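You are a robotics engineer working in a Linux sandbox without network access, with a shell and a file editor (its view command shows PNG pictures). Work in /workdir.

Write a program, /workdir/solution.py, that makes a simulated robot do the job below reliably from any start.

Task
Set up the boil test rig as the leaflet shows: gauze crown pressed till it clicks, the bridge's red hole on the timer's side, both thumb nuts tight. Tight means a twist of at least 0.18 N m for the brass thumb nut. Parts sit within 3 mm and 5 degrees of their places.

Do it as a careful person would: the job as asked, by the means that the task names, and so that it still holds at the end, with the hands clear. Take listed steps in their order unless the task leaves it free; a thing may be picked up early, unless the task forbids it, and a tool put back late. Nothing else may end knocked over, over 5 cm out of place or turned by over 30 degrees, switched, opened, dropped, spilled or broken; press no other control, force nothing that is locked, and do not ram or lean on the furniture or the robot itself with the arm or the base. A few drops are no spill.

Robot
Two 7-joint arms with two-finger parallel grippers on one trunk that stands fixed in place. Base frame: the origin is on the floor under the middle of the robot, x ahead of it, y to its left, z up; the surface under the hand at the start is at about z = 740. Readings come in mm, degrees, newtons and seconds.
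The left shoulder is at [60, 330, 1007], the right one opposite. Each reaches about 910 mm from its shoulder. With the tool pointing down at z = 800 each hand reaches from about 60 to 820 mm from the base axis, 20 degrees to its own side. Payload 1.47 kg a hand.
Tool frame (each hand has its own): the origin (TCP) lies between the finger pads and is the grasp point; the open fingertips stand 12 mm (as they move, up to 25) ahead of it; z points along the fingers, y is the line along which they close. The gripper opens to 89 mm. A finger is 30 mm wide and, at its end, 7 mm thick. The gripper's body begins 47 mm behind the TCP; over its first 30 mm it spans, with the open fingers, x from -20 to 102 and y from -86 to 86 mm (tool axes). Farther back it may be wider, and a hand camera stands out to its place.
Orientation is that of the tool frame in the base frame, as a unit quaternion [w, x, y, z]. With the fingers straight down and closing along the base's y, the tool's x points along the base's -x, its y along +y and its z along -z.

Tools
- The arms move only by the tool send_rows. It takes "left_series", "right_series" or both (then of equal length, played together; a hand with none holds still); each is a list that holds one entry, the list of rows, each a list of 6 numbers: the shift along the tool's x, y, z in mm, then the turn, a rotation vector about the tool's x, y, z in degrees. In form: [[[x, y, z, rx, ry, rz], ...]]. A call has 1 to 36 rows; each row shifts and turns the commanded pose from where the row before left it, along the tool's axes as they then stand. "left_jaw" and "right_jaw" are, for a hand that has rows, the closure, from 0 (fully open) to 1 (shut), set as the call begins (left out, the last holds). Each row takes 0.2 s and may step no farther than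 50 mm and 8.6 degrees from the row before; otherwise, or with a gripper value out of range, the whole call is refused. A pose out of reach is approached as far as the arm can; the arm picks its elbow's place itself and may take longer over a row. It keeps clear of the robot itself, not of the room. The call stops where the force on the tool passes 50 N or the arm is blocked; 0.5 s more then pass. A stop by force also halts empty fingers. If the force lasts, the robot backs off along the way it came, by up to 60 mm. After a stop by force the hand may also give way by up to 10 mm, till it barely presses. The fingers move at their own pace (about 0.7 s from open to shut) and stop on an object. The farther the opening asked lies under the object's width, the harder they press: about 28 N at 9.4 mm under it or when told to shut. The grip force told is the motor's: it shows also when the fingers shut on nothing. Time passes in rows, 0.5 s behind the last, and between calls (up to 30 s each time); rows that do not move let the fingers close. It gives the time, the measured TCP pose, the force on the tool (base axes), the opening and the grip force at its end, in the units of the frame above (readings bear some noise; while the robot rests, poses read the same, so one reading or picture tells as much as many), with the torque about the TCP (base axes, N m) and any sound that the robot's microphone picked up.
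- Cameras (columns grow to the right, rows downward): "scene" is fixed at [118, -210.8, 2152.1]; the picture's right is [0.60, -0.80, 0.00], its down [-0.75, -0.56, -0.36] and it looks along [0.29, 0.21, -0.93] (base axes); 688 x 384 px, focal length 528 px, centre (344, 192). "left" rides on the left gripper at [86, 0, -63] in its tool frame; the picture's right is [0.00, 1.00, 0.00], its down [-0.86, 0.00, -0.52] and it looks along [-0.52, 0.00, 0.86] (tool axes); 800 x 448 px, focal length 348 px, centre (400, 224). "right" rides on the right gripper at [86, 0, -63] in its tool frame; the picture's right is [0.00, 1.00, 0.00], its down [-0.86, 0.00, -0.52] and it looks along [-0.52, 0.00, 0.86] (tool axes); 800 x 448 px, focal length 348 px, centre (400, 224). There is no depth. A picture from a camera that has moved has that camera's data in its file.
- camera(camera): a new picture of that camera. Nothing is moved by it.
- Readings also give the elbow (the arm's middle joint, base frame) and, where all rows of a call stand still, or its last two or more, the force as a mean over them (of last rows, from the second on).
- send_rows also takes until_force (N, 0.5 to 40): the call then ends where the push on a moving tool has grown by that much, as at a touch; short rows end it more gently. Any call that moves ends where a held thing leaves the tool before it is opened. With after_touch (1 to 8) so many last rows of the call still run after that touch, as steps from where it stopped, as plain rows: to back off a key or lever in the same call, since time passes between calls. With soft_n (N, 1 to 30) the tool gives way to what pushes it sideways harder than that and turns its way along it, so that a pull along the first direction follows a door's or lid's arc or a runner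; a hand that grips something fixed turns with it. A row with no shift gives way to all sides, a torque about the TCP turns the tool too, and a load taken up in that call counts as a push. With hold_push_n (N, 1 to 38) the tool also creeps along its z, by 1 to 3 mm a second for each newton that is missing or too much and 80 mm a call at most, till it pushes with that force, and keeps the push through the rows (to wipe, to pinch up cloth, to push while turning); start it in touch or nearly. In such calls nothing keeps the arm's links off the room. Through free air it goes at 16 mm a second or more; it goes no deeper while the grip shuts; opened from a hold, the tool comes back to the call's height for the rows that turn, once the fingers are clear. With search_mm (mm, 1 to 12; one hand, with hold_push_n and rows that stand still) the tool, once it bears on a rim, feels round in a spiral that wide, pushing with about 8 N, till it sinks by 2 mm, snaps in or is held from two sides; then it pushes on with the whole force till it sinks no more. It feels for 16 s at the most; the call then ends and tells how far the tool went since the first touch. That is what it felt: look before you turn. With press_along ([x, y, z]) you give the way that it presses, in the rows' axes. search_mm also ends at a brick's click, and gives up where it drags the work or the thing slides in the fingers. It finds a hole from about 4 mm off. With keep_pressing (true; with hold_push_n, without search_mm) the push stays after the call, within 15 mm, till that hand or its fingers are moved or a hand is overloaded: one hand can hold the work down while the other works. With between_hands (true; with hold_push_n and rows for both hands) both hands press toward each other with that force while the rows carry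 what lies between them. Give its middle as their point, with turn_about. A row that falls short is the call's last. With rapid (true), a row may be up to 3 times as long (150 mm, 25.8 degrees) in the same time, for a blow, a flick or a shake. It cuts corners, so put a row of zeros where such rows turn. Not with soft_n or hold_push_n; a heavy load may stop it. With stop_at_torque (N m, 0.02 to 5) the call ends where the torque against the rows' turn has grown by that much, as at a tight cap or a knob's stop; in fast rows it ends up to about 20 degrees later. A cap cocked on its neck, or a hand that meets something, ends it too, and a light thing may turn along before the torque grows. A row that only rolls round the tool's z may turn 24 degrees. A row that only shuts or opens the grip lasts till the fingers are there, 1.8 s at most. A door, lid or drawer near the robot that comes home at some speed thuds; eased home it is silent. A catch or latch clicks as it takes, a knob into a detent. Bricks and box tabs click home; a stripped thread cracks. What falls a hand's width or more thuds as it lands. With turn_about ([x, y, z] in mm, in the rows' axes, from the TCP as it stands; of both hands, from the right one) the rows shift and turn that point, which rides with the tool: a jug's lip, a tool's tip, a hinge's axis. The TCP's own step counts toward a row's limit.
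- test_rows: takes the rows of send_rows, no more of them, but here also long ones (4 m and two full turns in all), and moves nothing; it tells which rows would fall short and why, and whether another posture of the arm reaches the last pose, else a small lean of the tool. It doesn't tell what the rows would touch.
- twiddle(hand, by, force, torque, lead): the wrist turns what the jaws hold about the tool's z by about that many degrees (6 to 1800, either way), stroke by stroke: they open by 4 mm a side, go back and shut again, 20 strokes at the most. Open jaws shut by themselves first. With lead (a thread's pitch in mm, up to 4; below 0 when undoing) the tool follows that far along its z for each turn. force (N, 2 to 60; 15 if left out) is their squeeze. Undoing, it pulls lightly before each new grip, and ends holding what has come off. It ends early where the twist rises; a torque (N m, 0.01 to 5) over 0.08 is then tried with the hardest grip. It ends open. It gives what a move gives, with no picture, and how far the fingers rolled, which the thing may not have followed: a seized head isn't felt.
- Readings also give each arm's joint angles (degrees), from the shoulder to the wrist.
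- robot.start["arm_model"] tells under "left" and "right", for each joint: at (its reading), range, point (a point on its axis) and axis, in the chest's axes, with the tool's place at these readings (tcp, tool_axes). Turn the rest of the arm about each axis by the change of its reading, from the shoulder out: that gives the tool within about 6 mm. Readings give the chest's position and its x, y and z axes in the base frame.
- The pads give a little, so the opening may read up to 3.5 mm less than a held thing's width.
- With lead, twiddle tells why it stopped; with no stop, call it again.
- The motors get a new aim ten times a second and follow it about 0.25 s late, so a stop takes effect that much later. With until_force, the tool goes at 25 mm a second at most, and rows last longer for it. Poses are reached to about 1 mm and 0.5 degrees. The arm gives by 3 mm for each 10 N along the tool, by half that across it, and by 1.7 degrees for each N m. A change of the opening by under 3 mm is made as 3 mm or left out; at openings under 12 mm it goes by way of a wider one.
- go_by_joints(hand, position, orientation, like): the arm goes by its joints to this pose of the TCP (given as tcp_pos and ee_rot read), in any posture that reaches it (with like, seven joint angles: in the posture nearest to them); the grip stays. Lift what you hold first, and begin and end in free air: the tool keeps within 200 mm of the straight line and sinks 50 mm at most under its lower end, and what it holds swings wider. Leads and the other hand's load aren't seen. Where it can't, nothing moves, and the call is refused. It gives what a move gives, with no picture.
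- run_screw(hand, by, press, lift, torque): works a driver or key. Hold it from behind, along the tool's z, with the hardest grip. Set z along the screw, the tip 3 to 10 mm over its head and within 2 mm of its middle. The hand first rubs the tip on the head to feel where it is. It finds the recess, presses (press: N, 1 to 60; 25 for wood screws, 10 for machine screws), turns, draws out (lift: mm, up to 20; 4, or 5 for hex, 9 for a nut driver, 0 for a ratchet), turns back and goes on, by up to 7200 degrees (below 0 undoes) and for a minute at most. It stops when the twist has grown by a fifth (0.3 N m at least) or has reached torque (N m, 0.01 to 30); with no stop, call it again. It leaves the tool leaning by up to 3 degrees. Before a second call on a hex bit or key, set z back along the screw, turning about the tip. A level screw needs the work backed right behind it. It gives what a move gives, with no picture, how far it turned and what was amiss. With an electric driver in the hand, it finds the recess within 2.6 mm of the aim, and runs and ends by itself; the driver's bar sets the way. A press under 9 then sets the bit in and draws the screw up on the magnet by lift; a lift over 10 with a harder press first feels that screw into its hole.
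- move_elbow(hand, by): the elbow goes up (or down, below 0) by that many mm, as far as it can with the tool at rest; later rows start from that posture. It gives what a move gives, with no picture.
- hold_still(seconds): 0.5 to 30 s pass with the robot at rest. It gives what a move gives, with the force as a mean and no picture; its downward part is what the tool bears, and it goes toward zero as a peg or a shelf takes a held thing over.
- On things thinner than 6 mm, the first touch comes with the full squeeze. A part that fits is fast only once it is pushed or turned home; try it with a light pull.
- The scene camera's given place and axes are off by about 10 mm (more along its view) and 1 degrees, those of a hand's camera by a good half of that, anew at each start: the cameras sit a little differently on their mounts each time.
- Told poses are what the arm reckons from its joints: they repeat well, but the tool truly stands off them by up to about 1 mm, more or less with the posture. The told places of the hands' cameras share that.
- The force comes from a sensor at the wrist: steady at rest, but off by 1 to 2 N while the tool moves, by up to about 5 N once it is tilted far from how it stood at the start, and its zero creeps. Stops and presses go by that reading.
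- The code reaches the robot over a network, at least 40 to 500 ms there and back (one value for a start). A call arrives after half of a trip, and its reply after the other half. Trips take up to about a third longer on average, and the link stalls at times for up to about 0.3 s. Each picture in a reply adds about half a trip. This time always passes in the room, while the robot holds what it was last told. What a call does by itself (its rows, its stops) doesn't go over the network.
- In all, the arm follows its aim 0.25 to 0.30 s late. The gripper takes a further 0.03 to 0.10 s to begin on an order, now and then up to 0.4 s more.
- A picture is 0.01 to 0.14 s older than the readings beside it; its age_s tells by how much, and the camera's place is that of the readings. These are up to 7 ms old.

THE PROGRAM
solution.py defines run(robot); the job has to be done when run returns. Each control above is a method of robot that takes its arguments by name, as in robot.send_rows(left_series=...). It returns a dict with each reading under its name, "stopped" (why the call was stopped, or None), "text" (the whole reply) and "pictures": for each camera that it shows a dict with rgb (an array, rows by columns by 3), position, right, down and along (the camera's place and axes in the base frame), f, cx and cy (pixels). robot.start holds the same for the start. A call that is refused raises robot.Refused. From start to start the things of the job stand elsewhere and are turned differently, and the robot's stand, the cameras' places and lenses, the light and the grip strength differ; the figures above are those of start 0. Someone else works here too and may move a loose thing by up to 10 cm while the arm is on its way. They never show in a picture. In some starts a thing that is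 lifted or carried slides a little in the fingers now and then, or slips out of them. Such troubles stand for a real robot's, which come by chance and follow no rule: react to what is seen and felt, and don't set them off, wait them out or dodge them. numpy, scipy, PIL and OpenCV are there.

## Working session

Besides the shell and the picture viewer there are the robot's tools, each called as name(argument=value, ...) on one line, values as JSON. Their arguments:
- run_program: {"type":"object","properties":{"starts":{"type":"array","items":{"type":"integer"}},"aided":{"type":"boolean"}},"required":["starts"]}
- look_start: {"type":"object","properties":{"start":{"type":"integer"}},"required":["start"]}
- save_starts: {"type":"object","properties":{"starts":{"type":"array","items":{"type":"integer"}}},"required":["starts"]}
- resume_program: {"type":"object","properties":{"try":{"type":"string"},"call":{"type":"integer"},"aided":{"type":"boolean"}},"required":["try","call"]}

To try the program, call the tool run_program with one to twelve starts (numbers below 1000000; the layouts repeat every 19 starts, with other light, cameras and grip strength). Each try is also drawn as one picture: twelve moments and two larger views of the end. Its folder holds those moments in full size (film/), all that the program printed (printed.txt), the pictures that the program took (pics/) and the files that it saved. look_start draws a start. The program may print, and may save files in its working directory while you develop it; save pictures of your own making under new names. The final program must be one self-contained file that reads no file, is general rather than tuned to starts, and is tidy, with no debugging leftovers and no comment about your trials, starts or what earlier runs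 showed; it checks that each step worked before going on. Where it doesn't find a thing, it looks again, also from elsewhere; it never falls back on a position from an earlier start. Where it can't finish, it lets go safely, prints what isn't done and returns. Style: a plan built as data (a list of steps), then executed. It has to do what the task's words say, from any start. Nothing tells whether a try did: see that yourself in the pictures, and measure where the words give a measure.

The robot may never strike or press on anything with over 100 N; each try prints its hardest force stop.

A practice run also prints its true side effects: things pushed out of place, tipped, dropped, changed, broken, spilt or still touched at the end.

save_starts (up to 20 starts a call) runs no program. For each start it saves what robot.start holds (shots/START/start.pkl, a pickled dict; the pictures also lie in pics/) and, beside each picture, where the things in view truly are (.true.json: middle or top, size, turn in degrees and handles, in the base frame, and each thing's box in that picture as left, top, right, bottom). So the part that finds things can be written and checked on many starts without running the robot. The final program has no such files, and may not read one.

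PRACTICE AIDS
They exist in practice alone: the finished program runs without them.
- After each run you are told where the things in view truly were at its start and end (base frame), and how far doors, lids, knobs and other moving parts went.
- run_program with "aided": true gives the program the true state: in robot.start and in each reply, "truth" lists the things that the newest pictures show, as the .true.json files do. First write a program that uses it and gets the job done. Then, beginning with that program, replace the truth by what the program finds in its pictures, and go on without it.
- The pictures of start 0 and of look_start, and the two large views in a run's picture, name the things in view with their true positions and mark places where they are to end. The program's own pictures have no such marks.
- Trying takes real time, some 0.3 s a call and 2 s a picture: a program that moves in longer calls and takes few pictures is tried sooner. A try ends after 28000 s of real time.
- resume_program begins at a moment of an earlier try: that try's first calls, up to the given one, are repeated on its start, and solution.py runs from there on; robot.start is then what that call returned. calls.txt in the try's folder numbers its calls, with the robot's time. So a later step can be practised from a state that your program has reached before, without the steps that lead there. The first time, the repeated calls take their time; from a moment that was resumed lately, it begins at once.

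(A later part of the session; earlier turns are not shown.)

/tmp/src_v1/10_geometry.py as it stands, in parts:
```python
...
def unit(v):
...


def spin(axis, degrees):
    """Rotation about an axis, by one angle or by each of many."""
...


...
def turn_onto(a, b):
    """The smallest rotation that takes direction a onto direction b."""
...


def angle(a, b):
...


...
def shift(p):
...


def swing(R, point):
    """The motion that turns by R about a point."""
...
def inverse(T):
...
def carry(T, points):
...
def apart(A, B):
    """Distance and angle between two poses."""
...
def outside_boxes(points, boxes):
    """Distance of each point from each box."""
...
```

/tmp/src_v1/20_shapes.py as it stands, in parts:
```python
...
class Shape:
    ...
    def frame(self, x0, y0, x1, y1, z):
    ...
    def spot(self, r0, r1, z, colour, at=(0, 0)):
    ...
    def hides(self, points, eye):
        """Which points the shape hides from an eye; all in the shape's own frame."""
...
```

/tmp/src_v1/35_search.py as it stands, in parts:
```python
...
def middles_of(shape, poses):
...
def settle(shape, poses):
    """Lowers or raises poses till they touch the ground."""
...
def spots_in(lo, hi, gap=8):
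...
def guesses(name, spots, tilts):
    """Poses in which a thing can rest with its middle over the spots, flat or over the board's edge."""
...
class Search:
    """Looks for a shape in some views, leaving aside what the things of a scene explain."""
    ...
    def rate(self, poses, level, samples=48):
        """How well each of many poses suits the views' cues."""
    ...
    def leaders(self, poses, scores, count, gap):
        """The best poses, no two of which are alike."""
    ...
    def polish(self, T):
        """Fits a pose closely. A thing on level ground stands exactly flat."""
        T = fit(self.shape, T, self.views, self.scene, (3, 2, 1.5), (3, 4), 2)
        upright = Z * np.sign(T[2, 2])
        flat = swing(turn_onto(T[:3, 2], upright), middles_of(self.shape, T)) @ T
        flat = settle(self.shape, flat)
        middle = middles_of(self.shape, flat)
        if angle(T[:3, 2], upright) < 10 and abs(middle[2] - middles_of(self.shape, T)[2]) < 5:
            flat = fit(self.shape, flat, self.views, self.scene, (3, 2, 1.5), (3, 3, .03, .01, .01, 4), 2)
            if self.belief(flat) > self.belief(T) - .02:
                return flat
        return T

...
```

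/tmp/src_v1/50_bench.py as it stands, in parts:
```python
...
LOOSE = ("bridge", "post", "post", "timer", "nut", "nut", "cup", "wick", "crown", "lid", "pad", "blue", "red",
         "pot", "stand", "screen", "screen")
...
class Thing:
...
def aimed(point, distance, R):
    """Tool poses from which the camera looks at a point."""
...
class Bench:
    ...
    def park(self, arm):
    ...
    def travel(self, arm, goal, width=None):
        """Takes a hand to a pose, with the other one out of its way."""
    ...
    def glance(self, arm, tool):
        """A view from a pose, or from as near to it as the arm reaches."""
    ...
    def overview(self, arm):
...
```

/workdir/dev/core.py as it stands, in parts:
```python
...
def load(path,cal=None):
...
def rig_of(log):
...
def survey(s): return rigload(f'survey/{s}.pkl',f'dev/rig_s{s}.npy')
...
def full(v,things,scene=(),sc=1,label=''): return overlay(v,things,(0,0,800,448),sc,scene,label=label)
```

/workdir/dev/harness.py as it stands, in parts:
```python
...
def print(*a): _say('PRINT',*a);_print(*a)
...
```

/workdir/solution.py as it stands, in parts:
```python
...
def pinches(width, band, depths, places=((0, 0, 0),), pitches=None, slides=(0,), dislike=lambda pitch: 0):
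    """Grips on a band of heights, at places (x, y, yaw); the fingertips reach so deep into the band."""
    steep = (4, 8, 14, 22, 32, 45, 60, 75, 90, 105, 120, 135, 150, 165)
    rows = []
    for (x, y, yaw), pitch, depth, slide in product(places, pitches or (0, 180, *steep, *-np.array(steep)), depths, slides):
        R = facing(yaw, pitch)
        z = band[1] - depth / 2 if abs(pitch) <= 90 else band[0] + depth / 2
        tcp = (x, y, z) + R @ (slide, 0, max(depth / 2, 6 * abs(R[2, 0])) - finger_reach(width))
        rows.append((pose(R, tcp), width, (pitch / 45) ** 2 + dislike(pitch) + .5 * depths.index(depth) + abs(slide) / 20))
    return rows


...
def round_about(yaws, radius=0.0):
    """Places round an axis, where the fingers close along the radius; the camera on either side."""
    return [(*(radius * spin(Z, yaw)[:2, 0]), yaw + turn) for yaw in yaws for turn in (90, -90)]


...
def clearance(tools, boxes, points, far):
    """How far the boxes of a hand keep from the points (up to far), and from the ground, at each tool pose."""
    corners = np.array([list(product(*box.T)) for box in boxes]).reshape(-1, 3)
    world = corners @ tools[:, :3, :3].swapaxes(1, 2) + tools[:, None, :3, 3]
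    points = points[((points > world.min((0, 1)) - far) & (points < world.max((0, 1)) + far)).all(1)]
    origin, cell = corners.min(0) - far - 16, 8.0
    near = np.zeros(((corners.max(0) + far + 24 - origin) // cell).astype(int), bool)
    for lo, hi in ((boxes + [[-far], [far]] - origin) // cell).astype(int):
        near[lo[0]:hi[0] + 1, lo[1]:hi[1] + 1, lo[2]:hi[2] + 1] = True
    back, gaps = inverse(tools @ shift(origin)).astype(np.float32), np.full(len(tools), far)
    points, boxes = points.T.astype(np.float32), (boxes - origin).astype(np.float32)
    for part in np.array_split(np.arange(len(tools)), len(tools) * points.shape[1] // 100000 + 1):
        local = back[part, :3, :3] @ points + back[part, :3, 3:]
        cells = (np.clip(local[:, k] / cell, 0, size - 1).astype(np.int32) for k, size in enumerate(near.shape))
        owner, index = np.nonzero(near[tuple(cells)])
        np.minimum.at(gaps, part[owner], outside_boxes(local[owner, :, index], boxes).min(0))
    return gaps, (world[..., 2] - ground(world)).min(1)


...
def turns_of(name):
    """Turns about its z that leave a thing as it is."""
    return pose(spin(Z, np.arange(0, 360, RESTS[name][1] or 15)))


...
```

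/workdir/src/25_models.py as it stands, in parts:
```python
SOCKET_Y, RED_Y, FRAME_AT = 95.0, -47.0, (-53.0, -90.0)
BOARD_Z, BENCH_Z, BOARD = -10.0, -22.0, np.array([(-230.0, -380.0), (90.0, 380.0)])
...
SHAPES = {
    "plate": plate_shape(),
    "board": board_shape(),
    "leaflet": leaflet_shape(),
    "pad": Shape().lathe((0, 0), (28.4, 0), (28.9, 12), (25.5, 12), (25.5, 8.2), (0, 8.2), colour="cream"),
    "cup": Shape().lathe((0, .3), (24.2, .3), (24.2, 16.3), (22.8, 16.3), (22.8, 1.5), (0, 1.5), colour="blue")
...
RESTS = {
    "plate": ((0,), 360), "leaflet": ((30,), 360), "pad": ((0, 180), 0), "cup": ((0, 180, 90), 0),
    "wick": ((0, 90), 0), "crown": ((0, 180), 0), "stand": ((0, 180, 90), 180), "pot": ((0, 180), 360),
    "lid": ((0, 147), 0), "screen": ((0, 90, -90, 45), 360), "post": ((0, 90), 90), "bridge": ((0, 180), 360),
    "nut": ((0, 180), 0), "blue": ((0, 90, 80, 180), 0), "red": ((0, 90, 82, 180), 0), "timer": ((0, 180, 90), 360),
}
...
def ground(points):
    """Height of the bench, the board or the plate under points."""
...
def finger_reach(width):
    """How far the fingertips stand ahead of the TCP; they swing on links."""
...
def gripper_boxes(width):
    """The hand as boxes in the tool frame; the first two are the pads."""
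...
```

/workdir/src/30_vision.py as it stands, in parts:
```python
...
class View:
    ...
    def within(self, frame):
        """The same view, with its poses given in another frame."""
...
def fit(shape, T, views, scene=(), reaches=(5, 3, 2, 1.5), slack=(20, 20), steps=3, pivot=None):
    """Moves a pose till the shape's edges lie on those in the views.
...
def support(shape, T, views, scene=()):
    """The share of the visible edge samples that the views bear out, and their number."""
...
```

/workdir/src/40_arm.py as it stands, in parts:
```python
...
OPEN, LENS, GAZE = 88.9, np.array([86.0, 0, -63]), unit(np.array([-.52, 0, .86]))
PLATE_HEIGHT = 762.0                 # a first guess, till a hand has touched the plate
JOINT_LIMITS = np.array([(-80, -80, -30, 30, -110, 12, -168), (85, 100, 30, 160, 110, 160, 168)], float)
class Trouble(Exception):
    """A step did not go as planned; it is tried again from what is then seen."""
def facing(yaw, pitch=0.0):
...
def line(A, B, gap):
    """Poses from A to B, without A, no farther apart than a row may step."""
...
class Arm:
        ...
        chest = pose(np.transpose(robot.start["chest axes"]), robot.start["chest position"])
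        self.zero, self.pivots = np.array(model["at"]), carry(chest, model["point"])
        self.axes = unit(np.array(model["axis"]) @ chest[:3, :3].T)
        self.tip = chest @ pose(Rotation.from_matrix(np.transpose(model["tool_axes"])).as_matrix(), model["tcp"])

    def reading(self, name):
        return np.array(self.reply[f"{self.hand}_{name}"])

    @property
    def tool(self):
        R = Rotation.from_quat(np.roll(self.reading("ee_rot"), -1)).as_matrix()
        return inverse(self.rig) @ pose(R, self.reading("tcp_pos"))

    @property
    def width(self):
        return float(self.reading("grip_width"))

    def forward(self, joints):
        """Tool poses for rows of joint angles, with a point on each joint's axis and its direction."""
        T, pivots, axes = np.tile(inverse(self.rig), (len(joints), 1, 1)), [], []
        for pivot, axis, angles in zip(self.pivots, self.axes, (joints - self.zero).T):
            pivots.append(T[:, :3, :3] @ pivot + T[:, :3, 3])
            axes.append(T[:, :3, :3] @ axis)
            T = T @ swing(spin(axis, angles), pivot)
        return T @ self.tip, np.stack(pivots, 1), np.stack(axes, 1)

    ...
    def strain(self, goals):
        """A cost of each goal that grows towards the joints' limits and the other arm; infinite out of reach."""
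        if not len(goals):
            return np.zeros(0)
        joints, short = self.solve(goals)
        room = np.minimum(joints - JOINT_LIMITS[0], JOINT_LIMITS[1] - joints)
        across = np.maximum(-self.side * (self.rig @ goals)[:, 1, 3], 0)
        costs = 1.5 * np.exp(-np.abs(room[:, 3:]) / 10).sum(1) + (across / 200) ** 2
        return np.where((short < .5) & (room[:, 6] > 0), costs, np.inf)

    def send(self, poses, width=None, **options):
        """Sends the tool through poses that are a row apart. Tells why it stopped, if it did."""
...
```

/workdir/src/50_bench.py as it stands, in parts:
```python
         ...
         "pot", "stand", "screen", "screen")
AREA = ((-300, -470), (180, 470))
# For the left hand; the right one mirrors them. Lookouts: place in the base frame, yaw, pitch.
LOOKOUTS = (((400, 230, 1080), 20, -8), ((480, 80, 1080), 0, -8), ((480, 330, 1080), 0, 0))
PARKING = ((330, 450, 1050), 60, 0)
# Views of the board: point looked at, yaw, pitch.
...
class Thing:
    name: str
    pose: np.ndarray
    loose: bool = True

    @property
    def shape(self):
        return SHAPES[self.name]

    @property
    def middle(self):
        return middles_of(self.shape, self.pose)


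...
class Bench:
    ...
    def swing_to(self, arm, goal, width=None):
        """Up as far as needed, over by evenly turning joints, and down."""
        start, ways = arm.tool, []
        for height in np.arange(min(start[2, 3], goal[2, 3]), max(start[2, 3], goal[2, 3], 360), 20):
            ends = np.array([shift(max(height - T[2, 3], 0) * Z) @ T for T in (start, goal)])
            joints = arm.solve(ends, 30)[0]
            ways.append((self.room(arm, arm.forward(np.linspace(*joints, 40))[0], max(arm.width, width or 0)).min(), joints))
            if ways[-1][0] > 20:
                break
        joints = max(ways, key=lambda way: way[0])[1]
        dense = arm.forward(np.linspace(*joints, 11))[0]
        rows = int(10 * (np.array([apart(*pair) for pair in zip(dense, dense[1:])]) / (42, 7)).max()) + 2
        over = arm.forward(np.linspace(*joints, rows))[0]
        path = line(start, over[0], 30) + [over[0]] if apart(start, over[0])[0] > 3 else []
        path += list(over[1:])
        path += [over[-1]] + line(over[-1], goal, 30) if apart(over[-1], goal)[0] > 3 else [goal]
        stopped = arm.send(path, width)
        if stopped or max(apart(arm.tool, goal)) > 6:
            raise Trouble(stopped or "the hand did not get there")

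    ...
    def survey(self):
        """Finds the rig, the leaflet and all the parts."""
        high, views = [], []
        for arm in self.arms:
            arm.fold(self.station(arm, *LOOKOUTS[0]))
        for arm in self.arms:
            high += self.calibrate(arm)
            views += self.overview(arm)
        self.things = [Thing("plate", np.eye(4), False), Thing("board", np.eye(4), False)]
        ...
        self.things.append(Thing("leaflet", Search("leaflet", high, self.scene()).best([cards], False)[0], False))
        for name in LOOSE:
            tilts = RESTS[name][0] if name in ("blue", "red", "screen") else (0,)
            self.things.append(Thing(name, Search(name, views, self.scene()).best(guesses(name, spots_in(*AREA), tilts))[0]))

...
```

```bash
cd /workdir; cat > src/45_grips.py <<'E'


# ---------------------------------------------------------------- grips

SPREADS = (13, 10, 8, 6)    # how much wider than a thing the fingers may open round it


@dataclass
class Grips:
    """Ways to hold a thing: tool poses in its frame, its width there, and costs for any use and for seating it."""
    poses: np.ndarray
    widths: np.ndarray
    costs: np.ndarray
    snags: np.ndarray


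SLIGHT = (0, 4, -4, 8, -8, 14, -14, 22, -22, 32, -32, 45, -45)
ALL_ROUND = (*SLIGHT, 180, *(sign * pitch for pitch in range(60, 180, 15) for sign in (1, -1)))


def pinches(width, band, depths, places=((0, 0, 0),), pitches=ALL_ROUND, slides=(0,), snag=lambda pitch: 0):
    """Grips on a band of heights, at places (x, y, yaw); the fingertips reach so deep into the band."""
    rows = []
    for (x, y, yaw), pitch, depth, slide in product(places, pitches, depths, slides):
        R = facing(yaw, pitch)
        z = band[1] - depth / 2 if abs(pitch) <= 90 else band[0] + depth / 2
        tcp = (x, y, z) + R @ (slide, 0, max(depth / 2, 6 * abs(R[2, 0])) - finger_reach(width))
        if not slide or abs(R[2, 0]) > .3:
            rows.append((pose(R, tcp), width, .5 * depths.index(depth) + abs(slide) / 12, snag(pitch)))
    return rows


def round_about(yaws, radius=0.0):
    """Places round an axis, where the fingers close along the radius; the camera on either side."""
    return [(*(radius * spin(Z, yaw)[:2, 0]), yaw + turn) for yaw in yaws for turn in (90, -90)]


def thermometer_grips(length):
    """Across the dial, best so that the camera sees the tip; only for shifting it, by the stem or the dial's faces."""
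    rows = pinches(34, (length - 11, length), (10,), slides=(0, 8, -8), snag=lambda pitch: 9 * (-70 < pitch < -15))
    rows += [(T, width, 1.5, np.inf) for back in (34, 50) for T, width, *_ in
             pinches(3.4, (length - back - 5, length - back + 5), (10,), pitches=(90, -90))]
    for side, slide in product((1, -1), (0, 7, -7)):
        R = np.c_[side * Y, side * Z, X]
        rows.append((pose(R, (-7.5 - finger_reach(11), slide, length - 5.5)), 11, 1 + abs(slide) / 12, np.inf))
    return rows


def grips_on(name, rows):
    """A grip is better near the thing's middle, and for seating when that lies beyond the fingers in the picture."""
    poses, widths, costs, snags = (np.array(column, float) for column in zip(*rows))
    middles = middles_of(SHAPES[name], inverse(poses))
    pads = (poses @ shift(20 * Z))[:, :3, 3]
    levers = np.linalg.norm((pads - SHAPES[name].middle)[:, :2], axis=1)
    return Grips(poses, widths, costs + levers / 40, snags + np.maximum(middles[:, 0] - 10, 0) / 20)


GRIPS = {name: grips_on(name, rows) for name, rows in {
    "pad": pinches(57.8, (0, 12), (6.5, 5)),
    "cup": pinches(52.4, (3, 16.3), (10, 8.5)),
    "wick": pinches(43, (0, 20.6), (8, 6.5), slides=(0, 8, -8)),
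    "crown": pinches(52.6, (0, 16), (11, 8)),
    "stand": pinches(73, (0, 63), (28, 17), round_about(range(0, 91, 15))),
    "pot": pinches(62.6, (0, 58.4), (20, 13), round_about(range(45, 136, 15))),
    "lid": pinches(17, (9, 24.2), (12, 9), pitches=SLIGHT),
    "screen": pinches(3, (0, 84), (16, 11), round_about(range(-70, 71, 20), 58.7)),
    "post": pinches(13.8, (0, 140), (34, 22)),
    "bridge": pinches(29.8, (0, 9.8), (7.5, 6), list(product((0,), (22, -22, 40, -40, 58, -58), (90, -90))), SLIGHT),
    "nut": pinches(29.6, (5.9, 15), (9, 7), pitches=(2, -2, *ALL_ROUND), snag=lambda pitch: (pitch / 2) ** 2),
    "blue": thermometer_grips(94),
    "red": thermometer_grips(116),
    "timer": pinches(29.6, (0, 18), (11, 8), round_about([0]), slides=(0, 9, -9))
             + pinches(43.6, (0, 18), (11, 8), round_about([90]), slides=(0, 9, -9)),
}.items()}


def clearance(tools, boxes, points, far):
    """How far the boxes of a hand keep from the points (up to far), and from the ground, at each tool pose."""
    corners = np.array([list(product(*box.T)) for box in boxes]).reshape(-1, 3)
    world = corners @ tools[:, :3, :3].swapaxes(1, 2) + tools[:, None, :3, 3]
    points = points[((points > world.min((0, 1)) - far) & (points < world.max((0, 1)) + far)).all(1)]
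    origin, cell = corners.min(0) - far - 16, 8.0
    near = np.zeros(((corners.max(0) + far + 24 - origin) // cell).astype(int), bool)
    for lo, hi in ((boxes + [[-far], [far]] - origin) // cell).astype(int):
        near[lo[0]:hi[0] + 1, lo[1]:hi[1] + 1, lo[2]:hi[2] + 1] = True
    back, gaps = inverse(tools @ shift(origin)).astype(np.float32), np.full(len(tools), far)
    points, boxes = points.T.astype(np.float32), (boxes - origin).astype(np.float32)
    for part in np.array_split(np.arange(len(tools)), len(tools) * points.shape[1] // 100000 + 1):
        local = back[part, :3, :3] @ points + back[part, :3, 3:]
        cells = (np.clip(local[:, k] / cell, 0, size - 1).astype(np.int32) for k, size in enumerate(near.shape))
        owner, index = np.nonzero(near[tuple(cells)])
        np.minimum.at(gaps, part[owner], outside_boxes(local[owner, :, index], boxes).min(0))
    return gaps, (world[..., 2] - ground(world)).min(1)


def approaching(width):
    """The room that the hand takes when it comes along its fingers."""
    return gripper_boxes(min(width, OPEN)) - [APPROACH * Z, 0 * Z]


def opening(tool, width, obstacles):
    """The opening round a thing that leaves the most room both inside and outside the fingers."""
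    def margin(spread):
        return min(spread / 2, clearance(tool[None], approaching(width + spread), obstacles, 8.0)[0][0] + spread / 100)
    return min(width + max(SPREADS, key=margin), OPEN)


def turns_of(name):
    """Turns about its z that leave a thing as it is."""
    return pose(spin(Z, np.arange(0, 360, RESTS[name][1] or 15)))


def handling(arm, name, T, grips, obstacles, rise):
    """What each grip costs on a thing at T that has to rise or sink there, and the best tool pose for it."""
    tools = T @ turns_of(name) @ grips.poses[:, None]
    lean = angle(tools[..., :3, 2], -Z)
    costs = np.where(lean < 66, (lean / 30) ** 2, np.inf)
    for lift in (0, rise):
        alive = np.isfinite(costs)
        costs[alive] += arm.strain(shift(lift * Z) @ tools[alive]) / 2
    own = carry(T, SHAPES[name].skin[::len(SHAPES[name].skin) // 500 + 1])
    for width in np.unique(grips.widths):
        shut, opened = gripper_boxes(width), approaching(width + min(SPREADS))
        tests = ((opened, obstacles, 0), (shut[2:], own, 0), (opened, own, 0), (shut, obstacles, 0),
                 (shut, obstacles, min(rise, 40) / 2), (shut, obstacles, min(rise, 40)))
        for boxes, points, lift in tests:
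            alive = np.isfinite(costs) & (grips.widths == width)[:, None]
            if alive.any():
                gap, height = clearance(shift(lift * Z) @ tools[alive], boxes, points, 8.0)
                tight = (points is obstacles) * ((1 - gap / 8) ** 2 + np.exp(-height / 2))
                costs[alive] += np.where(np.minimum(gap, height) > .8, tight, np.inf)
    return costs.min(1), tools[np.arange(len(tools)), costs.argmin(1)]
E
python3 - <<'E'
p='src/40_arm.py';s=open(p).read()
s=s.replace('''PLATE_HEIGHT = 762.0 ''','''APPROACH = 40.0                      # how far the hand comes and leaves along its fingers
PLATE_HEIGHT = 762.0 ''')
s=s.replace('''        costs = 1.5 * np.exp(-np.abs(room[:, 3:]) / 10).sum(1) + (across / 200) ** 2
        return np.where((short < .5) & (room[:, 6] > 0), costs, np.inf)''','''        costs = 3 * np.exp(-np.abs(room[:, 3:]) / 10).sum(1) + (across / 140) ** 2
        return np.where((short < .5) & (room[:, 6] > 0) & (across < 280), costs, np.inf)''')
s=s.replace('''    def forward(self, joints):''','''    @property
    def gripping(self):
        return self.reading("grasp_force") > .5 and self.width > 1.5

    def forward(self, joints):''')
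open(p,'w').write(s)

p='src/35_search.py';s=open(p).read()
s=s.replace("if self.belief(flat) > self.belief(T) - .02:","if self.belief(flat) > self.belief(T) - (.08 if angle(T[:3, 2], upright) < 4 else .02):")
open(p,'w').write(s)

p='src/25_models.py';s=open(p).read()
s=s.replace('"pot": ((0, 180), 360)','"pot": ((0, 180, 90), 360)').replace('"nut": ((0, 180), 0)','"nut": ((0, 180, 90), 0)').replace('"screen": ((0, 90, -90, 45), 360)','"screen": ((0, 90, -90, 45), 360)')
open(p,'w').write(s)

p='src/50_bench.py';s=open(p).read()
s=s.replace('''AREA = ((-300, -470), (180, 470))
''','''THERMOMETERS = ("blue", "red")
AREA, WIDE_AREA = ((-300, -470), (180, 470)), ((-400, -580), (240, 580))
SURE = .32    # the belief from which a thing counts as found
''')
s=s.replace("PARKING = ((330, 450, 1050), 60, 0)","PARKING = ((300, 540, 1050), 70, 0)")
s=s.replace('''    loose: bool = True

''','''    loose: bool = True    # it has yet to go into the rig
    fast: bool = False    # it is clicked or screwed on

''')
s=s.replace('''        if stopped or max(apart(arm.tool, goal)) > 6:
            raise Trouble(stopped or "the hand did not get there")''','''        if stopped or max(apart(arm.tool, goal)) > 6:
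            raise Trouble(stopped or f"the {arm.hand} hand did not get where it was sent")''')
a=s.index('        for name in LOOSE:\n')
s=s[:a]+'''        doubted = []
        for name in LOOSE:
            tilts = RESTS[name][0] if name in (*THERMOMETERS, "screen") else (0,)
            T, belief = Search(name, views, self.scene()).best(guesses(name, spots_in(*AREA), tilts))
            self.things.append(Thing(name, T))
            doubted += self.things[-1:] * bool(belief < SURE)
        for thing in doubted:
            self.locate(thing)

    def review(self):
        """Looks over the whole board again, and for each loose thing that is not where it was."""
        views = [view for arm in self.arms for view in self.overview(arm)]
        for thing in self.things:
            if thing.loose and Search(thing.name, views, self.scene(thing)).near(thing.pose)[1] < SURE:
                self.locate(thing)

    def look_round(self, arm, thing, count, distances=(150, 200, 260)):
        """Views of a thing from different sides, where little hides it; the hand stays higher than it."""
        R = facing(*np.array(list(product(range(0, 360, 20), (-20, -5, 12, 28)))).T)
        tools = np.vstack([aimed(thing.middle, distance + thing.shape.radius, R) for distance in distances])
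        costs = arm.strain(tools) / 2 + np.repeat(distances, len(R)) / 110
        points = carry(thing.pose, thing.shape.hull[:24])
        usable = np.isfinite(costs) & (tools[:, 2, 3] > points[:, 2].max() + 30)
        if not usable.any():
            return []
        tools, costs = tools[usable], costs[usable] + np.where(self.room(arm, tools[usable], OPEN) > 22, 0, np.inf)
        eyes = tools[:, :3, :3] @ LENS + tools[:, :3, 3]
        near = [(shape, inverse(T)) for shape, T in self.scene(thing)
                if np.linalg.norm(middles_of(shape, T) - thing.middle) < shape.radius + 120]
        for k in np.flatnonzero(np.isfinite(costs)):
            costs[k] += 4 * np.any([shape.hides(carry(back, points), carry(back, eyes[k])) for shape, back in near], 0).mean()
        views = []
        while len(views) < count and np.isfinite(costs).any():
            k = np.argmin(costs + angle(tools[:, :3, 0], arm.tool[:3, 0]) / 200)
            views.append(self.glance(arm, tools[k]))
            costs += 4 * np.exp(-(angle(eyes - thing.middle, eyes[k] - thing.middle) / 30) ** 2)
        return views

    def arm_for(self, thing):
        return self.arms[int(thing.middle[1] + self.arms[0].rig[1, 3] > 0)]

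    def examine(self, thing, views):
        """The best pose close to where a thing is thought to be, and the belief in it."""
        if not views:
            return thing.pose, 0
        search, middle = Search(thing.name, views, self.scene(thing)), thing.middle[:2]
        resting = guesses(thing.name, spots_in(middle - 20, middle + 20, 5), RESTS[thing.name][0])
        return max(search.near(thing.pose), search.best(resting, gap=5), key=lambda pair: pair[1])

    def locate(self, thing):
        """Takes a close look at a loose thing; if it is gone, looks around there and then all over."""
        home, views, spots = thing.middle[:2], [], spots_in(*WIDE_AREA)
        for reach in (0, 150, 250, 1000, 1000):
            if reach == 150:
                views += self.look_round(self.arm_for(thing), thing, 3, (290, 340))
            elif reach == 250:
                views += [view for arm in self.arms for view in self.overview(arm)]
            if reach:
                around = spots[np.linalg.norm(spots - home, axis=1) < reach]
                thing.pose = Search(thing.name, views, self.scene(thing)).best(guesses(thing.name, around, RESTS[thing.name][0]))[0]
            close = self.look_round(self.arm_for(thing), thing, 3)
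            T, belief = self.examine(thing, close)
            if belief > SURE:
                thing.pose = T
                return True
            views += close
        return False
'''
open(p,'w').write(s)
E
cat > src/60_job.py <<'E'


# ---------------------------------------------------------------- the job

@dataclass(frozen=True)
class Step:
    text: str
    part: str
    seat: tuple          # x, y, z and yaw of the part in the rig's frame
    host: str            # the thing by which the seat is found
    entry: float         # how far above its seat the part first meets something
    drop: float = 0.0    # how far above its seat it may be let go
    finish: str = ""     # what makes it fast

    @property
    def pose(self):
        return pose(spin(Z, self.seat[3]), self.seat[:3])


PLAN = [
    Step("heat pad in the inner ring", "pad", (0, 0, 0, 0), "plate", 3.4),
    Step("burner cup on the pad", "cup", (0, 0, 8, 0), "pad", 4),
    Step("wick in the cup", "wick", (0, 0, 9.5, 0), "cup", 15, drop=4),
    Step("gauze crown clicked onto the cup", "crown", (0, 0, 19.5, 0), "cup", 11, drop=2, finish="press"),
    Step("mesh stand round the burner", "stand", (0, 0, 0, 0), "plate", 36),
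    Step("pot on the stand", "pot", (0, 0, 57.2, 0), "stand", 6),
    Step("lid on the pot", "lid", (0, 0, 109.6, 0), "pot", 6),
    Step("far windscreen in the groove", "screen", (0, 0, 0, 0), "plate", 6.2, drop=1),
    Step("near windscreen in the groove", "screen", (0, 0, 0, 180), "plate", 6.2, drop=1),
    Step("left post in its socket", "post", (0, SOCKET_Y, 0, 0), "plate", 28, drop=2),
    Step("right post in its socket", "post", (0, -SOCKET_Y, 0, 0), "plate", 28, drop=2),
    Step("bridge on the posts, red hole on the timer's side", "bridge", (0, 0, 140, 0), "plate", 18, drop=1),
    Step("left thumb nut tight", "nut", (0, SOCKET_Y, 150, 0), "bridge", 8, drop=7, finish="tighten"),
    Step("right thumb nut tight", "nut", (0, -SOCKET_Y, 150, 0), "bridge", 8, drop=7, finish="tighten"),
    Step("blue thermometer in the blue hole", "blue", (0, 0, 72, 0), "bridge", 78, drop=8),
    Step("red thermometer in the red hole", "red", (0, RED_Y, 50, 0), "bridge", 100, drop=8),
    Step("timer in its frame", "timer", (*FRAME_AT, 0, 0), "plate", 5, drop=1),
]
TOLERANCE = (3.0, 5.0)
TRIES, HOVER, TOUCH = 8, 22.0, 3.0
EASY, DETOUR = 9.0, 3.0    # the cost above which laying a part down on the way is weighed, and what that adds
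SQUEEZE = {"wick": 6.5}    # how far under its width a soft thing is gripped
NUT_TWIST, NUT_LEAD = .26, 1.25
# Sideways offsets for a part that does not go in; more of them along the camera's view, where it measures worse.
NUDGES = ((0, 0), (0, 0), (1.7, 0), (-1.7, 0), (0, 1.4), (0, -1.4), (3.6, 0), (-3.6, 0))
# How a thing may slide between the fingers, in the tool frame.
SLIDES = np.array([shift((x, 0, z)) @ swing(spin(Y, turn), 18 * Z)
                   for x, z, turn in product(range(-12, 13, 2), range(-6, 17, 2), range(-30, 31, 3))])


@dataclass
class Move:
    """One carry: a hand takes a thing at one tool pose and lets it go at another."""
    cost: float
    arm: Arm
    thing: Thing
    width: float
    take: np.ndarray
    leave: np.ndarray
    seats: bool


def rise_of(thing):
    """How far a thing has to go straight up before it is free."""
    if thing.name in THERMOMETERS and thing.pose[2, 2] > .9:
        return 60.0 if thing.pose[2, 3] < 30 else 165 - thing.pose[2, 3]
    return 45.0 if thing.name in ("post", "stand") else 30.0


def nearest_alike(name, seat, T):
    """Of the poses in which a thing fills a seat, the one nearest to T."""
    if RESTS[name][1]:
        return min(seat @ turns_of(name), key=lambda U: apart(U, T)[1])
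    return pose(turn_onto(T[:3, 2], seat[:3, 2]) @ T[:3, :3], seat[:3, 3])


def sits(thing, step, above=0.0):
    """Whether a thing is in its seat, or up to so far above it."""
    seat = nearest_alike(thing.name, step.pose, thing.pose)
    off = thing.middle - middles_of(thing.shape, seat)
    off[2] -= np.clip(off[2], 0, above)
    return np.linalg.norm(off) < TOLERANCE[0] and apart(seat, thing.pose)[1] < TOLERANCE[1]


class Job(Bench):
    def options(self, thing, T, rise):
        """For each hand, the costs and tool poses of the grips on a thing at T."""
        obstacles = self.obstacles(thing)
        return [handling(arm, thing.name, T, GRIPS[thing.name], obstacles, rise) for arm in self.arms]

    def link(self, thing, here, there, seats):
        """The best carry between two sets of options."""
        grips = GRIPS[thing.name]
        costs = np.array([a[0] + b[0] for a, b in zip(here, there)]) + grips.costs + (grips.snags if seats else 0)
        hand, k = np.unravel_index(costs.argmin(), costs.shape)
        return Move(costs[hand, k], self.arms[hand], thing, grips.widths[k], here[hand][1][k], there[hand][1][k], seats)

    def ends(self, thing, step):
        return (self.options(thing, thing.pose, rise_of(thing)),
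                self.options(thing, shift(step.drop * Z) @ step.pose, step.entry + HOVER))

    def stages(self, thing):
        """Poses in which a thing can be laid down: on the freest spot of each third of the board, turned every way."""
        shape, spots, poses = thing.shape, np.c_[spots_in(*BOARD, 20), np.zeros(16 * 38)], []
        others = cKDTree(self.obstacles(thing)[:, :2])
        tilts = (90,) if thing.name in THERMOMETERS else (0, 90) if thing.pose[2, 2] < -.5 else (0,)
        for tilt in tilts:
            for R in spin(Z, np.arange(0, 360 if tilt else RESTS[thing.name][1] or 1, 45)) @ spin(Y, tilt):
                laid = settle(shape, pose(R, spots - R @ shape.middle))
                hull = shape.hull @ R.T + laid[:, None, :3, 3]
                room = np.minimum(others.query(hull[..., :2])[0], 20 + 2 * np.minimum(
                    hull[..., :2] - BOARD[0], BOARD[1] - hull[..., :2]).min(-1)).min(1)
                merit = np.where((room > 25) & (ground(hull) == BOARD_Z).all(1), np.minimum(room, 70), -np.inf)
                merit -= np.linalg.norm(spots - thing.middle, axis=1) / 40
                for third in (spots[:, 1] < -130, np.abs(spots[:, 1]) < 130, spots[:, 1] > 130):
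                    k = np.flatnonzero(third)[merit[third].argmax()]
                    poses += [laid[k]] * bool(np.isfinite(merit[k]))
        return poses

    def plan(self, thing, step):
        """The next carry: into the seat, or to a free spot from which a better grip gets it there."""
        here, there = self.ends(thing, step)
        best = self.link(thing, here, there, True)
        for T in self.stages(thing) if best.cost > EASY else ():
            between = self.options(thing, T, 30)
            first, rest = self.link(thing, here, between, False), self.link(thing, between, there, True).cost
            first.cost += DETOUR + (min(rest, 50) if T[2, 2] > thing.pose[2, 2] + .5 else rest)
            best = min(best, first, key=lambda move: move.cost)
        if not np.isfinite(best.cost):
            raise Trouble(f"no hand can get at the {thing.name}")
        return best

    def take(self, move):
        """Grips a thing and lifts it clear."""
        arm, thing, scene = move.arm, move.thing, self.scene(move.thing)
        wide, planned = opening(move.take, move.width, self.obstacles(thing)), inverse(move.take) @ thing.pose
        before = move.take @ shift(-APPROACH * Z)
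        self.travel(arm, before, wide)
        views = [arm.view()]
        seen = fit(thing.shape, thing.pose, views, scene, (4, 3, 2, 1.5), (1, 1, .1, .03, .03, .03))
        if support(thing.shape, seen, views, scene)[0] < .25 or apart(seen, thing.pose)[0] > 3.5:
            raise Trouble(f"the {thing.name} does not show where it was")
        take = seen @ inverse(planned)
        arm.send(line(arm.tool, take @ shift(-APPROACH * .8 * Z), 5) + line(take @ shift(-APPROACH * .8 * Z), take, 5), until_force=5)
        if apart(arm.tool, take)[0] < 3:
            arm.grip(move.width - SQUEEZE.get(thing.name, 10))
        if not arm.gripping or not move.width - 7 < arm.width < move.width + 4:
            arm.grip(wide)
            arm.move(before)
            raise Trouble(f"the fingers did not get round the {thing.name}")
        found = inverse(arm.tool) @ seen
        arm.load, arm.hold = thing, shift((found - planned)[:3, 3] * (1, 0, 1)) @ planned
        self.inspect(arm, fresh=True)
        if arm.move(shift(rise_of(thing) * Z) @ arm.tool, 5, until_force=12):
            raise Trouble(f"the {thing.name} did not come up")
        self.inspect(arm)

    def inspect(self, arm, fresh=False):
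        """Measures how the load sits in the hand, just after it is gripped or when it may have slid."""
        view, shape = arm.view(), arm.load.shape
        views, scene = [view.within(arm.tool)], [(s, inverse(arm.tool) @ T) for s, T in self.scene(arm.load)]
        search, slid = Search(arm.load.name, views), SLIDES @ arm.hold

        def refit(T, slack):
            return fit(shape, T, views, scene, (4, 3, 2, 1.5), slack, pivot=18 * Z)

        holds = [refit(arm.hold, (.7, .2, .2, .4, .5, .7)) if fresh else arm.hold]
        holds += [refit(T, (2, .2, 2, .4, 3, .7)) for T in (arm.hold, *search.leaders(slid, search.rate(slid, 1), 4, 4))]
        shares = np.array([support(shape, T, views, scene)[0] for T in holds])
        arm.hold = holds[np.argmax(shares + (.1, .04, 0, 0, 0, 0))]
        if not arm.gripping or shares.max() < .15:
            raise Trouble(f"the {arm.load.name} is not in the hand as it should be")
        return view

    def aim(self, arm, goal):
        """The tool pose that puts the load at a goal."""
        return nearest_alike(arm.load.name, goal, arm.tool @ arm.hold) @ inverse(arm.hold)

    def seat_of(self, step, view, arm):
        """A step's seat, from where its host shows in a view."""
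        host = next(thing for thing in self.things if thing.name == step.host)
        scene = self.scene(host, arm.load) + [(arm.load.shape, arm.tool @ arm.hold)]
        seen = fit(host.shape, host.pose, [view], scene, (3, 2, 1.5), (.3, .3, .01, .003, .003, .05))
        x, y, z = step.seat[:3]
        return pose(step.pose[:3, :3], (*(seen[:2, 3] + seen[:2, :2] @ (x, y)), z))

    def lower(self, arm, tool, entry):
        """Lowers the load straight onto a tool pose till it touches; tells how far above that it stopped."""
        top = shift((entry + 4) * Z) @ tool
        arm.send(line(arm.tool, top, 5) + line(top, shift(-3.5 * Z) @ tool, 3), until_force=TOUCH)
        if not arm.gripping:
            raise Trouble(f"the {arm.load.name} slipped out of the fingers")
        return arm.tool[2, 3] - tool[2, 3]

    def release(self, arm, width):
        thing = arm.load
        thing.pose, arm.load = arm.tool @ arm.hold, None
        arm.grip(opening(arm.tool, width, self.obstacles(thing)))
        arm.move(arm.tool @ shift(-APPROACH * Z), 10)

    def lay(self, arm, tool, width):
        """Lays the load down on a free spot."""
        self.travel(arm, shift(35 * Z) @ tool)
        self.lower(arm, shift(-6 * Z) @ tool, 30)
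        self.release(arm, width)

    def insert(self, move, step):
        """Feels the load into its seat; if it stops high, lifts it, measures again and tries a little aside."""
        arm, hover = move.arm, shift((step.entry + HOVER) * Z)
        self.travel(arm, hover @ move.leave)
        for along, across in NUDGES:
            seat = self.seat_of(step, self.inspect(arm), arm)
            side = unit(arm.tool[:3, 1] * (1, 1, 0))
            tool = shift(along * np.cross(side, Z) + across * side) @ self.aim(arm, seat)
            if apart(tool, move.leave)[1] > 12 or not np.isfinite(arm.strain(tool[None])[0]):
                raise Trouble(f"the {step.part} has slid too far in the fingers")
            if self.lower(arm, tool, step.entry) < step.drop + 2.2:
                return
            arm.move(hover @ tool, 10)
        raise Trouble(f"the {step.part} does not go into its seat")

    def over(self, thing, step, width):
        """Brings an empty hand over a part in its seat; gives the arm and the tool pose for gripping it."""
        there = self.options(thing, nearest_alike(thing.name, shift(step.drop * Z) @ step.pose, thing.pose), APPROACH)
        move = self.link(thing, there, there, True)
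        if not np.isfinite(move.cost):
            raise Trouble(f"no hand can get at the {thing.name}")
        self.travel(move.arm, move.take @ shift(-APPROACH * Z), width)
        return move.arm, move.take

    def press(self, thing, step):
        """Presses on the crown's rim with both fingertips, harder and harder, till it clicks."""
        arm, width = self.over(thing, step, 36)[0], 36
        R = turn_onto(arm.tool[:3, 2], -Z) @ arm.tool[:3, :3]
        top = pose(R, (*thing.pose[:2, 3], step.seat[2] + 16 + finger_reach(width)))
        arm.move(shift(12 * Z) @ top)
        arm.move(shift(-2 * Z) @ top, 2, until_force=TOUCH)
        for force in (14, 20, 27, 36):
            if not thing.fast:
                arm.send([arm.tool] * 8, hold_push_n=force)
                thing.fast = "heard: snap" in arm.reply["text"] or "heard: click" in arm.reply["text"]
        arm.move(shift(APPROACH * Z) @ top, 10)
        if not thing.fast:
            raise Trouble("the crown did not click")

    def tighten(self, thing, step):
        """Runs a nut down its stud, a few strokes at a time so that the hand stays over it, till it is tight."""
        arm = next((arm for arm in self.arms if arm.load), None)
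        if arm:
            start, thing.pose, arm.load = arm.tool, arm.tool @ arm.hold, None
        else:
            arm, start = self.over(thing, step, 44)
            start = shift((thing.pose[2, 3] - step.seat[2] - step.drop) * Z) @ start
            arm.move(start, 5, until_force=TOUCH)
        lowest = start[2, 3] - (thing.pose[2, 3] - step.seat[2])
        for _ in range(8):
            arm.reply = arm.robot.twiddle(hand=arm.hand, by=600, torque=NUT_TWIST, lead=NUT_LEAD)
            thing.fast = bool(arm.reply["stopped"])
            if thing.fast:
                break
            arm.move(pose(start[:3, :3], (*start[:2, 3], max(arm.tool[2, 3], lowest))))
        arm.move(arm.tool @ shift(-APPROACH * Z), 10)
        if not thing.fast:
            raise Trouble("the nut does not get tight")

    def check(self, arm, thing, step):
        """Looks from two sides whether a part sits in its seat."""
        views, scene = self.look_round(arm, thing, 2), self.scene(thing)
        fits = [fit(thing.shape, T, views, scene, (4, 3, 2, 1.5), (1, 1))
                for T in (nearest_alike(thing.name, step.pose, thing.pose), thing.pose)]
        share, thing.pose = max(((support(thing.shape, T, views, scene)[0], T) for T in fits), key=lambda pair: pair[0])
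        if share < .28 or not sits(thing, step):
            raise Trouble(f"the {thing.name} does not show in its seat")

    def recover(self):
        """Empties the hands after a trouble: what is still held is laid down, what fell is looked for below."""
        for arm in self.arms:
            thing = arm.load
            if thing and arm.gripping:
                grip, obstacles = Grips(inverse(arm.hold)[None], np.array([arm.width]), 0, 0), self.obstacles(thing)
                ways = [handling(arm, thing.name, T, grip, obstacles, 30) for T in self.stages(thing)]
                cost, tool = min(((costs[0], tools[0]) for costs, tools in ways), key=lambda way: way[0], default=(np.inf, None))
                if not np.isfinite(cost):
                    tool = self.anywhere(arm)
                self.lay(arm, tool, arm.width)
            elif thing:
                thing.pose, arm.load = settle(thing.shape, arm.tool @ arm.hold), None

    def anywhere(self, arm):
        """The tool pose that lays the load down as it is held, on the nearest free spot."""
        held, thing = arm.tool @ arm.hold, arm.load
        spots = np.c_[spots_in(*BOARD, 30), np.zeros(11 * 25)]
        laid = settle(thing.shape, shift(spots - middles_of(thing.shape, held)) @ held)
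        tools = laid @ inverse(arm.hold)
        free = cKDTree(self.obstacles(thing)[:, :2]).query(spots[:, :2])[0]
        return tools[np.argmax(np.minimum(free, 120) - 10 * arm.strain(tools) - 200 * (ground(spots) != BOARD_Z))]

    def attempt(self, thing, step):
        """One try at a step. Tells whether it is done; the part may have been shifted to a better place instead."""
        arm = self.arm_for(thing)
        if not thing.fast:
            if not self.locate(thing):
                raise Trouble(f"the {thing.name} is not to be found")
            if not sits(thing, step, step.drop * bool(step.finish)):
                move = self.plan(thing, step)
                arm = move.arm
                self.take(move)
                if not move.seats:
                    self.lay(arm, move.leave, move.width)
                    return False
                self.insert(move, step)
                if step.finish != "tighten":
                    self.release(arm, move.width)
            if step.finish:
                getattr(self, step.finish)(thing, step)
        self.check(arm, thing, step)
        thing.loose = False
        return True

    def do(self, step):
        alike = [thing for thing in self.things if thing.name == step.part and thing.loose]
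        thing = min(alike, key=lambda thing: len(alike) > 1 and self.link(thing, *self.ends(thing, step), True).cost)
        troubles = 0
        for _ in range(TRIES):
            try:
                self.recover()
                if troubles == 3:
                    self.review()
                if self.attempt(thing, step):
                    return
            except (Trouble, self.arms[0].robot.Refused) as trouble:
                troubles += 1
                print(f"{step.text}: {trouble}")
        raise Trouble("it failed too often")
E
cat > src/90_run.py <<'E'


def run(robot):
    job, todo = Job(robot), list(PLAN)
    try:
        job.survey()
        while todo:
            job.do(todo[0])
            print("Done:", todo.pop(0).text)
    except (Trouble, robot.Refused) as trouble:
        print(f"Gave up: {trouble}. Not done:", "; ".join(step.text for step in todo))
    try:
        job.recover()
        for arm in job.arms:
            job.park(arm)
    except (Trouble, robot.Refused) as trouble:
        print(f"The hands could not be cleared: {trouble}")
E
cat > dev/plan.py <<'E'
exec(open('dev/core.py').read())
def job_of(s):
    class Rb: start=pickle.load(open(f'shots/{s}/start.pkl','rb'))
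    j=Job(Rb);C=rig_of(pickle.load(open(f'survey/{s}.pkl','rb')))
    for a in j.arms: a.rig=C
    j.things=[Thing("plate", np.eye(4), False), Thing("board", np.eye(4), False)]+[Thing(n,T,n!='leaflet') for n,T,b in pickle.load(open(f'dev/det/det{s}.pkl','rb'))]
    return j
def pitch_of(T,tool):
    R=(inverse(T)@tool)[:3,:3];return np.degrees(np.arctan2(-R[2,0],-R[2,2]))
if __name__=='__main__':
  for s in eval(sys.argv[1]):
    j=job_of(s);out=[];t=time.time()
    for step in PLAN:
        c=[x for x in j.things if x.name==step.part and x.loose]
        x=min(c,key=lambda x:len(c)>1 and j.link(x,*j.ends(x,step),True).cost);o=step.part[:3]+':'
        for _ in range(3 if len(sys.argv)<3 or step.part in sys.argv[2:] else 0):
            try: m=j.plan(x,step)
            except Trouble: o+='NONE%s'%[[int(np.isfinite(a[0]).sum()) for a in e] for e in j.ends(x,step)];break
            o+='%s%.0f/p%d'%(m.arm.hand[0],m.cost,round(pitch_of(x.pose,m.take)))
            if m.seats: break
            x.pose=m.leave@inverse(m.take)@x.pose;o+='w%d>'%m.width
        if len(o)>4: out.append(o)
        x.pose=step.pose;x.loose=False
    print(s,'%ds'%(time.time()-t),*out,flush=True)
E
(OMP_NUM_THREADS=1 python3 dev/plan.py 'range(0,19,2)' > /tmp/plan0.txt 2>&1 &); OMP_NUM_THREADS=1 timeout 560 python3 dev/plan.py 'range(1,19,2)' > /tmp/plan1.txt 2>&1; cat /tmp/plan0.txt /tmp/plan1.txt
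```

```text
0 33s pad:l6/p8 cup:l6/p14 wic:l2/p4 cro:l1/p0 sta:l0/p0 pot:r1/p8 lid:r1/p14 scr:r7/p4 scr:l7/p-14w3>l2/p0 pos:r3/p-22 pos:r0/p-4 bri:l2/p0 nut:l1/p0 nut:r1/p0 blu:r11/p90w3>r6/p45 red:r1/p-14 tim:l4/p22
2 29s pad:l2/p0 cup:l2/p4 wic:l2/p-4 cro:l1/p-4 sta:l0/p-4 pot:r1/p0 lid:r1/p8 scr:r5/p4 scr:l7/p-22w3>l2/p0 pos:r1/p-14 pos:r0/p0 bri:r2/p0 nut:l1/p0 nut:r3/p0 blu:r10/p104w11>r6/p45 red:r1/p-14 tim:r6/p22
4 21s pad:r1/p0 cup:r3/p0 wic:l3/p-8 cro:l2/p-8 sta:l1/p14 pot:r1/p8 lid:r1/p8 scr:r3/p0 scr:l3/p0 pos:r0/p-4 pos:r0/p0 bri:r2/p0 nut:r2/p-2 nut:r1/p0 blu:r0/p-4 red:r0/p-4 tim:r10/p8w43>l5/p22
6 22s pad:l2/p4 cup:l2/p0 wic:l7/p22 cro:l1/p0 sta:l0/p4 pot:r1/p-4 lid:r1/p14 scr:l3/p0 scr:r8/p-4 pos:r2/p-14 pos:r0/p0 bri:l2/p0 nut:l0/p0 nut:r4/p0 blu:r8/p32 red:r0/p-8 tim:r5/p22
8 43s pad:r2/p0 cup:l3/p8 wic:l12/p45w43>l2/p4 cro:r1/p0 sta:l0/p4 pot:l2/p-8 lid:r1/p8 scr:r3/p0 scr:l2/p0 pos:r1/p4 pos:r0/p4 bri:l2/p0 nut:l0/p0 nut:r0/p0 blu:r0/p4 red:r12/p-67w11>r6/p60 tim:r9/p8w43>l5/p22
10 30s pad:r3/p-4 cup:l3/p-14 wic:l5/p22 cro:l2/p-14 sta:r2/p14 pot:r1/p-8 lid:r1/p-8 scr:l10/p0w3>r6/p-4 scr:r7/p-45 pos:r2/p-22 pos:r0/p-4 bri:r3/p8 nut:l17/p-8 nut:l10/p22w29>r1/p0 blu:r10/p-139w11>r6/p45 red:r1/p-14 tim:r9/p-45
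12 27s pad:r1/p0 cup:l3/p-8 wic:l3/p-8 cro:r1/p-4 sta:l1/p-14 pot:r0/p8 lid:r0/p4 scr:r3/p0 scr:l7/p-22w3>l3/p0 pos:r0/p-4 pos:r0/p0 bri:r2/p0 nut:r2/p-2 nut:r8/p22w29>r1/p0 blu:r11/p-90w3>r6/p45 red:r0/p-4 tim:r8/p-45
14 46s pad:r2/p0 cup:l4/p8 wic:l2/p0 cro:l2/p22 sta:l0/p4 pot:r1/p14 lid:r2/p14 scr:r3/p0 scr:l2/p0 pos:r0/p4 pos:r0/p4 bri:r2/p0 nut:l1/p0 nut:r2/p0 blu:r12/p-97w11>l6/p45 red:r0/p0 tim:r10/p4w43>l4/p22
1 32s pad:r5/p-4 cup:l2/p0 wic:l2/p-4 cro:l1/p4 sta:l0/p4 pot:l1/p8 lid:r1/p14 scr:l3/p0 scr:NONE[[16, 4], [40, 44]] pos:l1/p-4 pos:r0/p0 bri:l2/p0 nut:l1/p0 nut:l2/p0 blu:r10/p-90w34>r6/p45 red:r5/p45 tim:l8/p22
3 41s pad:r2/p0 cup:l2/p-4 wic:l2/p-4 cro:l1/p8 sta:l1/p-8 pot:r0/p4 lid:r1/p8 scr:l9/p-8w3>l5/p-4 scr:NONE[[0, 1], [44, 40]] pos:r1/p-8 pos:r0/p0 bri:r2/p0 nut:l1/p0 nut:r1/p0 blu:r11/p54w11>r6/p45 red:r0/p-8 tim:l5/p22
5 29s pad:r3/p8 cup:l3/p8 wic:l2/p0 cro:l2/p8 sta:l1/p4 pot:r2/p14 lid:r2/p14 scr:r2/p0 scr:l3/p0 pos:r0/p4 pos:r0/p4 bri:r2/p0 nut:r1/p0 nut:r4/p2 blu:r8/p45 red:r0/p0 tim:r10/p0w29>l5/p22
7 18s pad:l2/p4 cup:l1/p0 wic:l2/p4 cro:l1/p0 sta:l0/p0 pot:r1/p8 lid:r1/p8 scr:r3/p0 scr:l2/p0 pos:r0/p-4 pos:r0/p0 bri:r2/p0 nut:l1/p0 nut:r1/p0 blu:r0/p-4 red:r6/p45 tim:l8/p22
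9 38s pad:r2/p0 cup:r3/p0 wic:l4/p14 cro:r1/p0 sta:l1/p4 pot:r1/p4 lid:r1/p8 scr:r2/p0 scr:l3/p0 pos:r0/p4 pos:r0/p4 bri:r2/p0 nut:l1/p0 nut:r7/p14w29>r1/p0 blu:r11/p-88w11>r6/p45 red:r0/p0 tim:r10/p4w43>l5/p22
11 28s pad:r5/p-4 cup:l2/p0 wic:l6/p22 cro:l1/p4 sta:l0/p0 pot:l1/p0 lid:r1/p14 scr:l3/p4 scr:r3/p0 pos:r3/p-22 pos:r0/p-4 bri:l2/p0 nut:l0/p0 nut:l5/p4w29>r1/p0 blu:NONE[[0, 0], [25, 29]] red:r1/p-14 tim:l6/p22
13 35s pad:l2/p4 cup:l3/p8 wic:l8/p32w43>l2/p4 cro:l1/p-8 sta:l0/p4 pot:l1/p0 lid:r1/p-8 scr:l3/p0 scr:r3/p0 pos:r2/p-14 pos:r0/p0 bri:l2/p0 nut:l1/p0 nut:l1/p0 blu:r0/p-8 red:r8/p60 tim:r9/p8w29>r5/p22
15 27s pad:r3/p8 cup:r2/p4 wic:r4/p8 cro:r1/p0 sta:l1/p4 pot:r1/p14 lid:r1/p14 scr:r2/p0 scr:l3/p0 pos:r0/p4 pos:r0/p4 bri:r2/p4 nut:l0/p0 nut:l9/p14w29>r1/p0 blu:r0/p4 red:r7/p60 tim:r9/p-45
17 40s pad:l2/p4 cup:l2/p4 wic:l2/p4 cro:l1/p0 sta:l0/p4 pot:r1/p8 lid:r1/p8 scr:r3/p0 scr:NONE[[0, 18], [47, 45]] pos:r1/p-8 pos:r0/p0 bri:r2/p0 nut:l1/p0 nut:r1/p0 blu:NONE[[0, 0], [30, 30]] red:r0/p-4 tim:r9/p45
```

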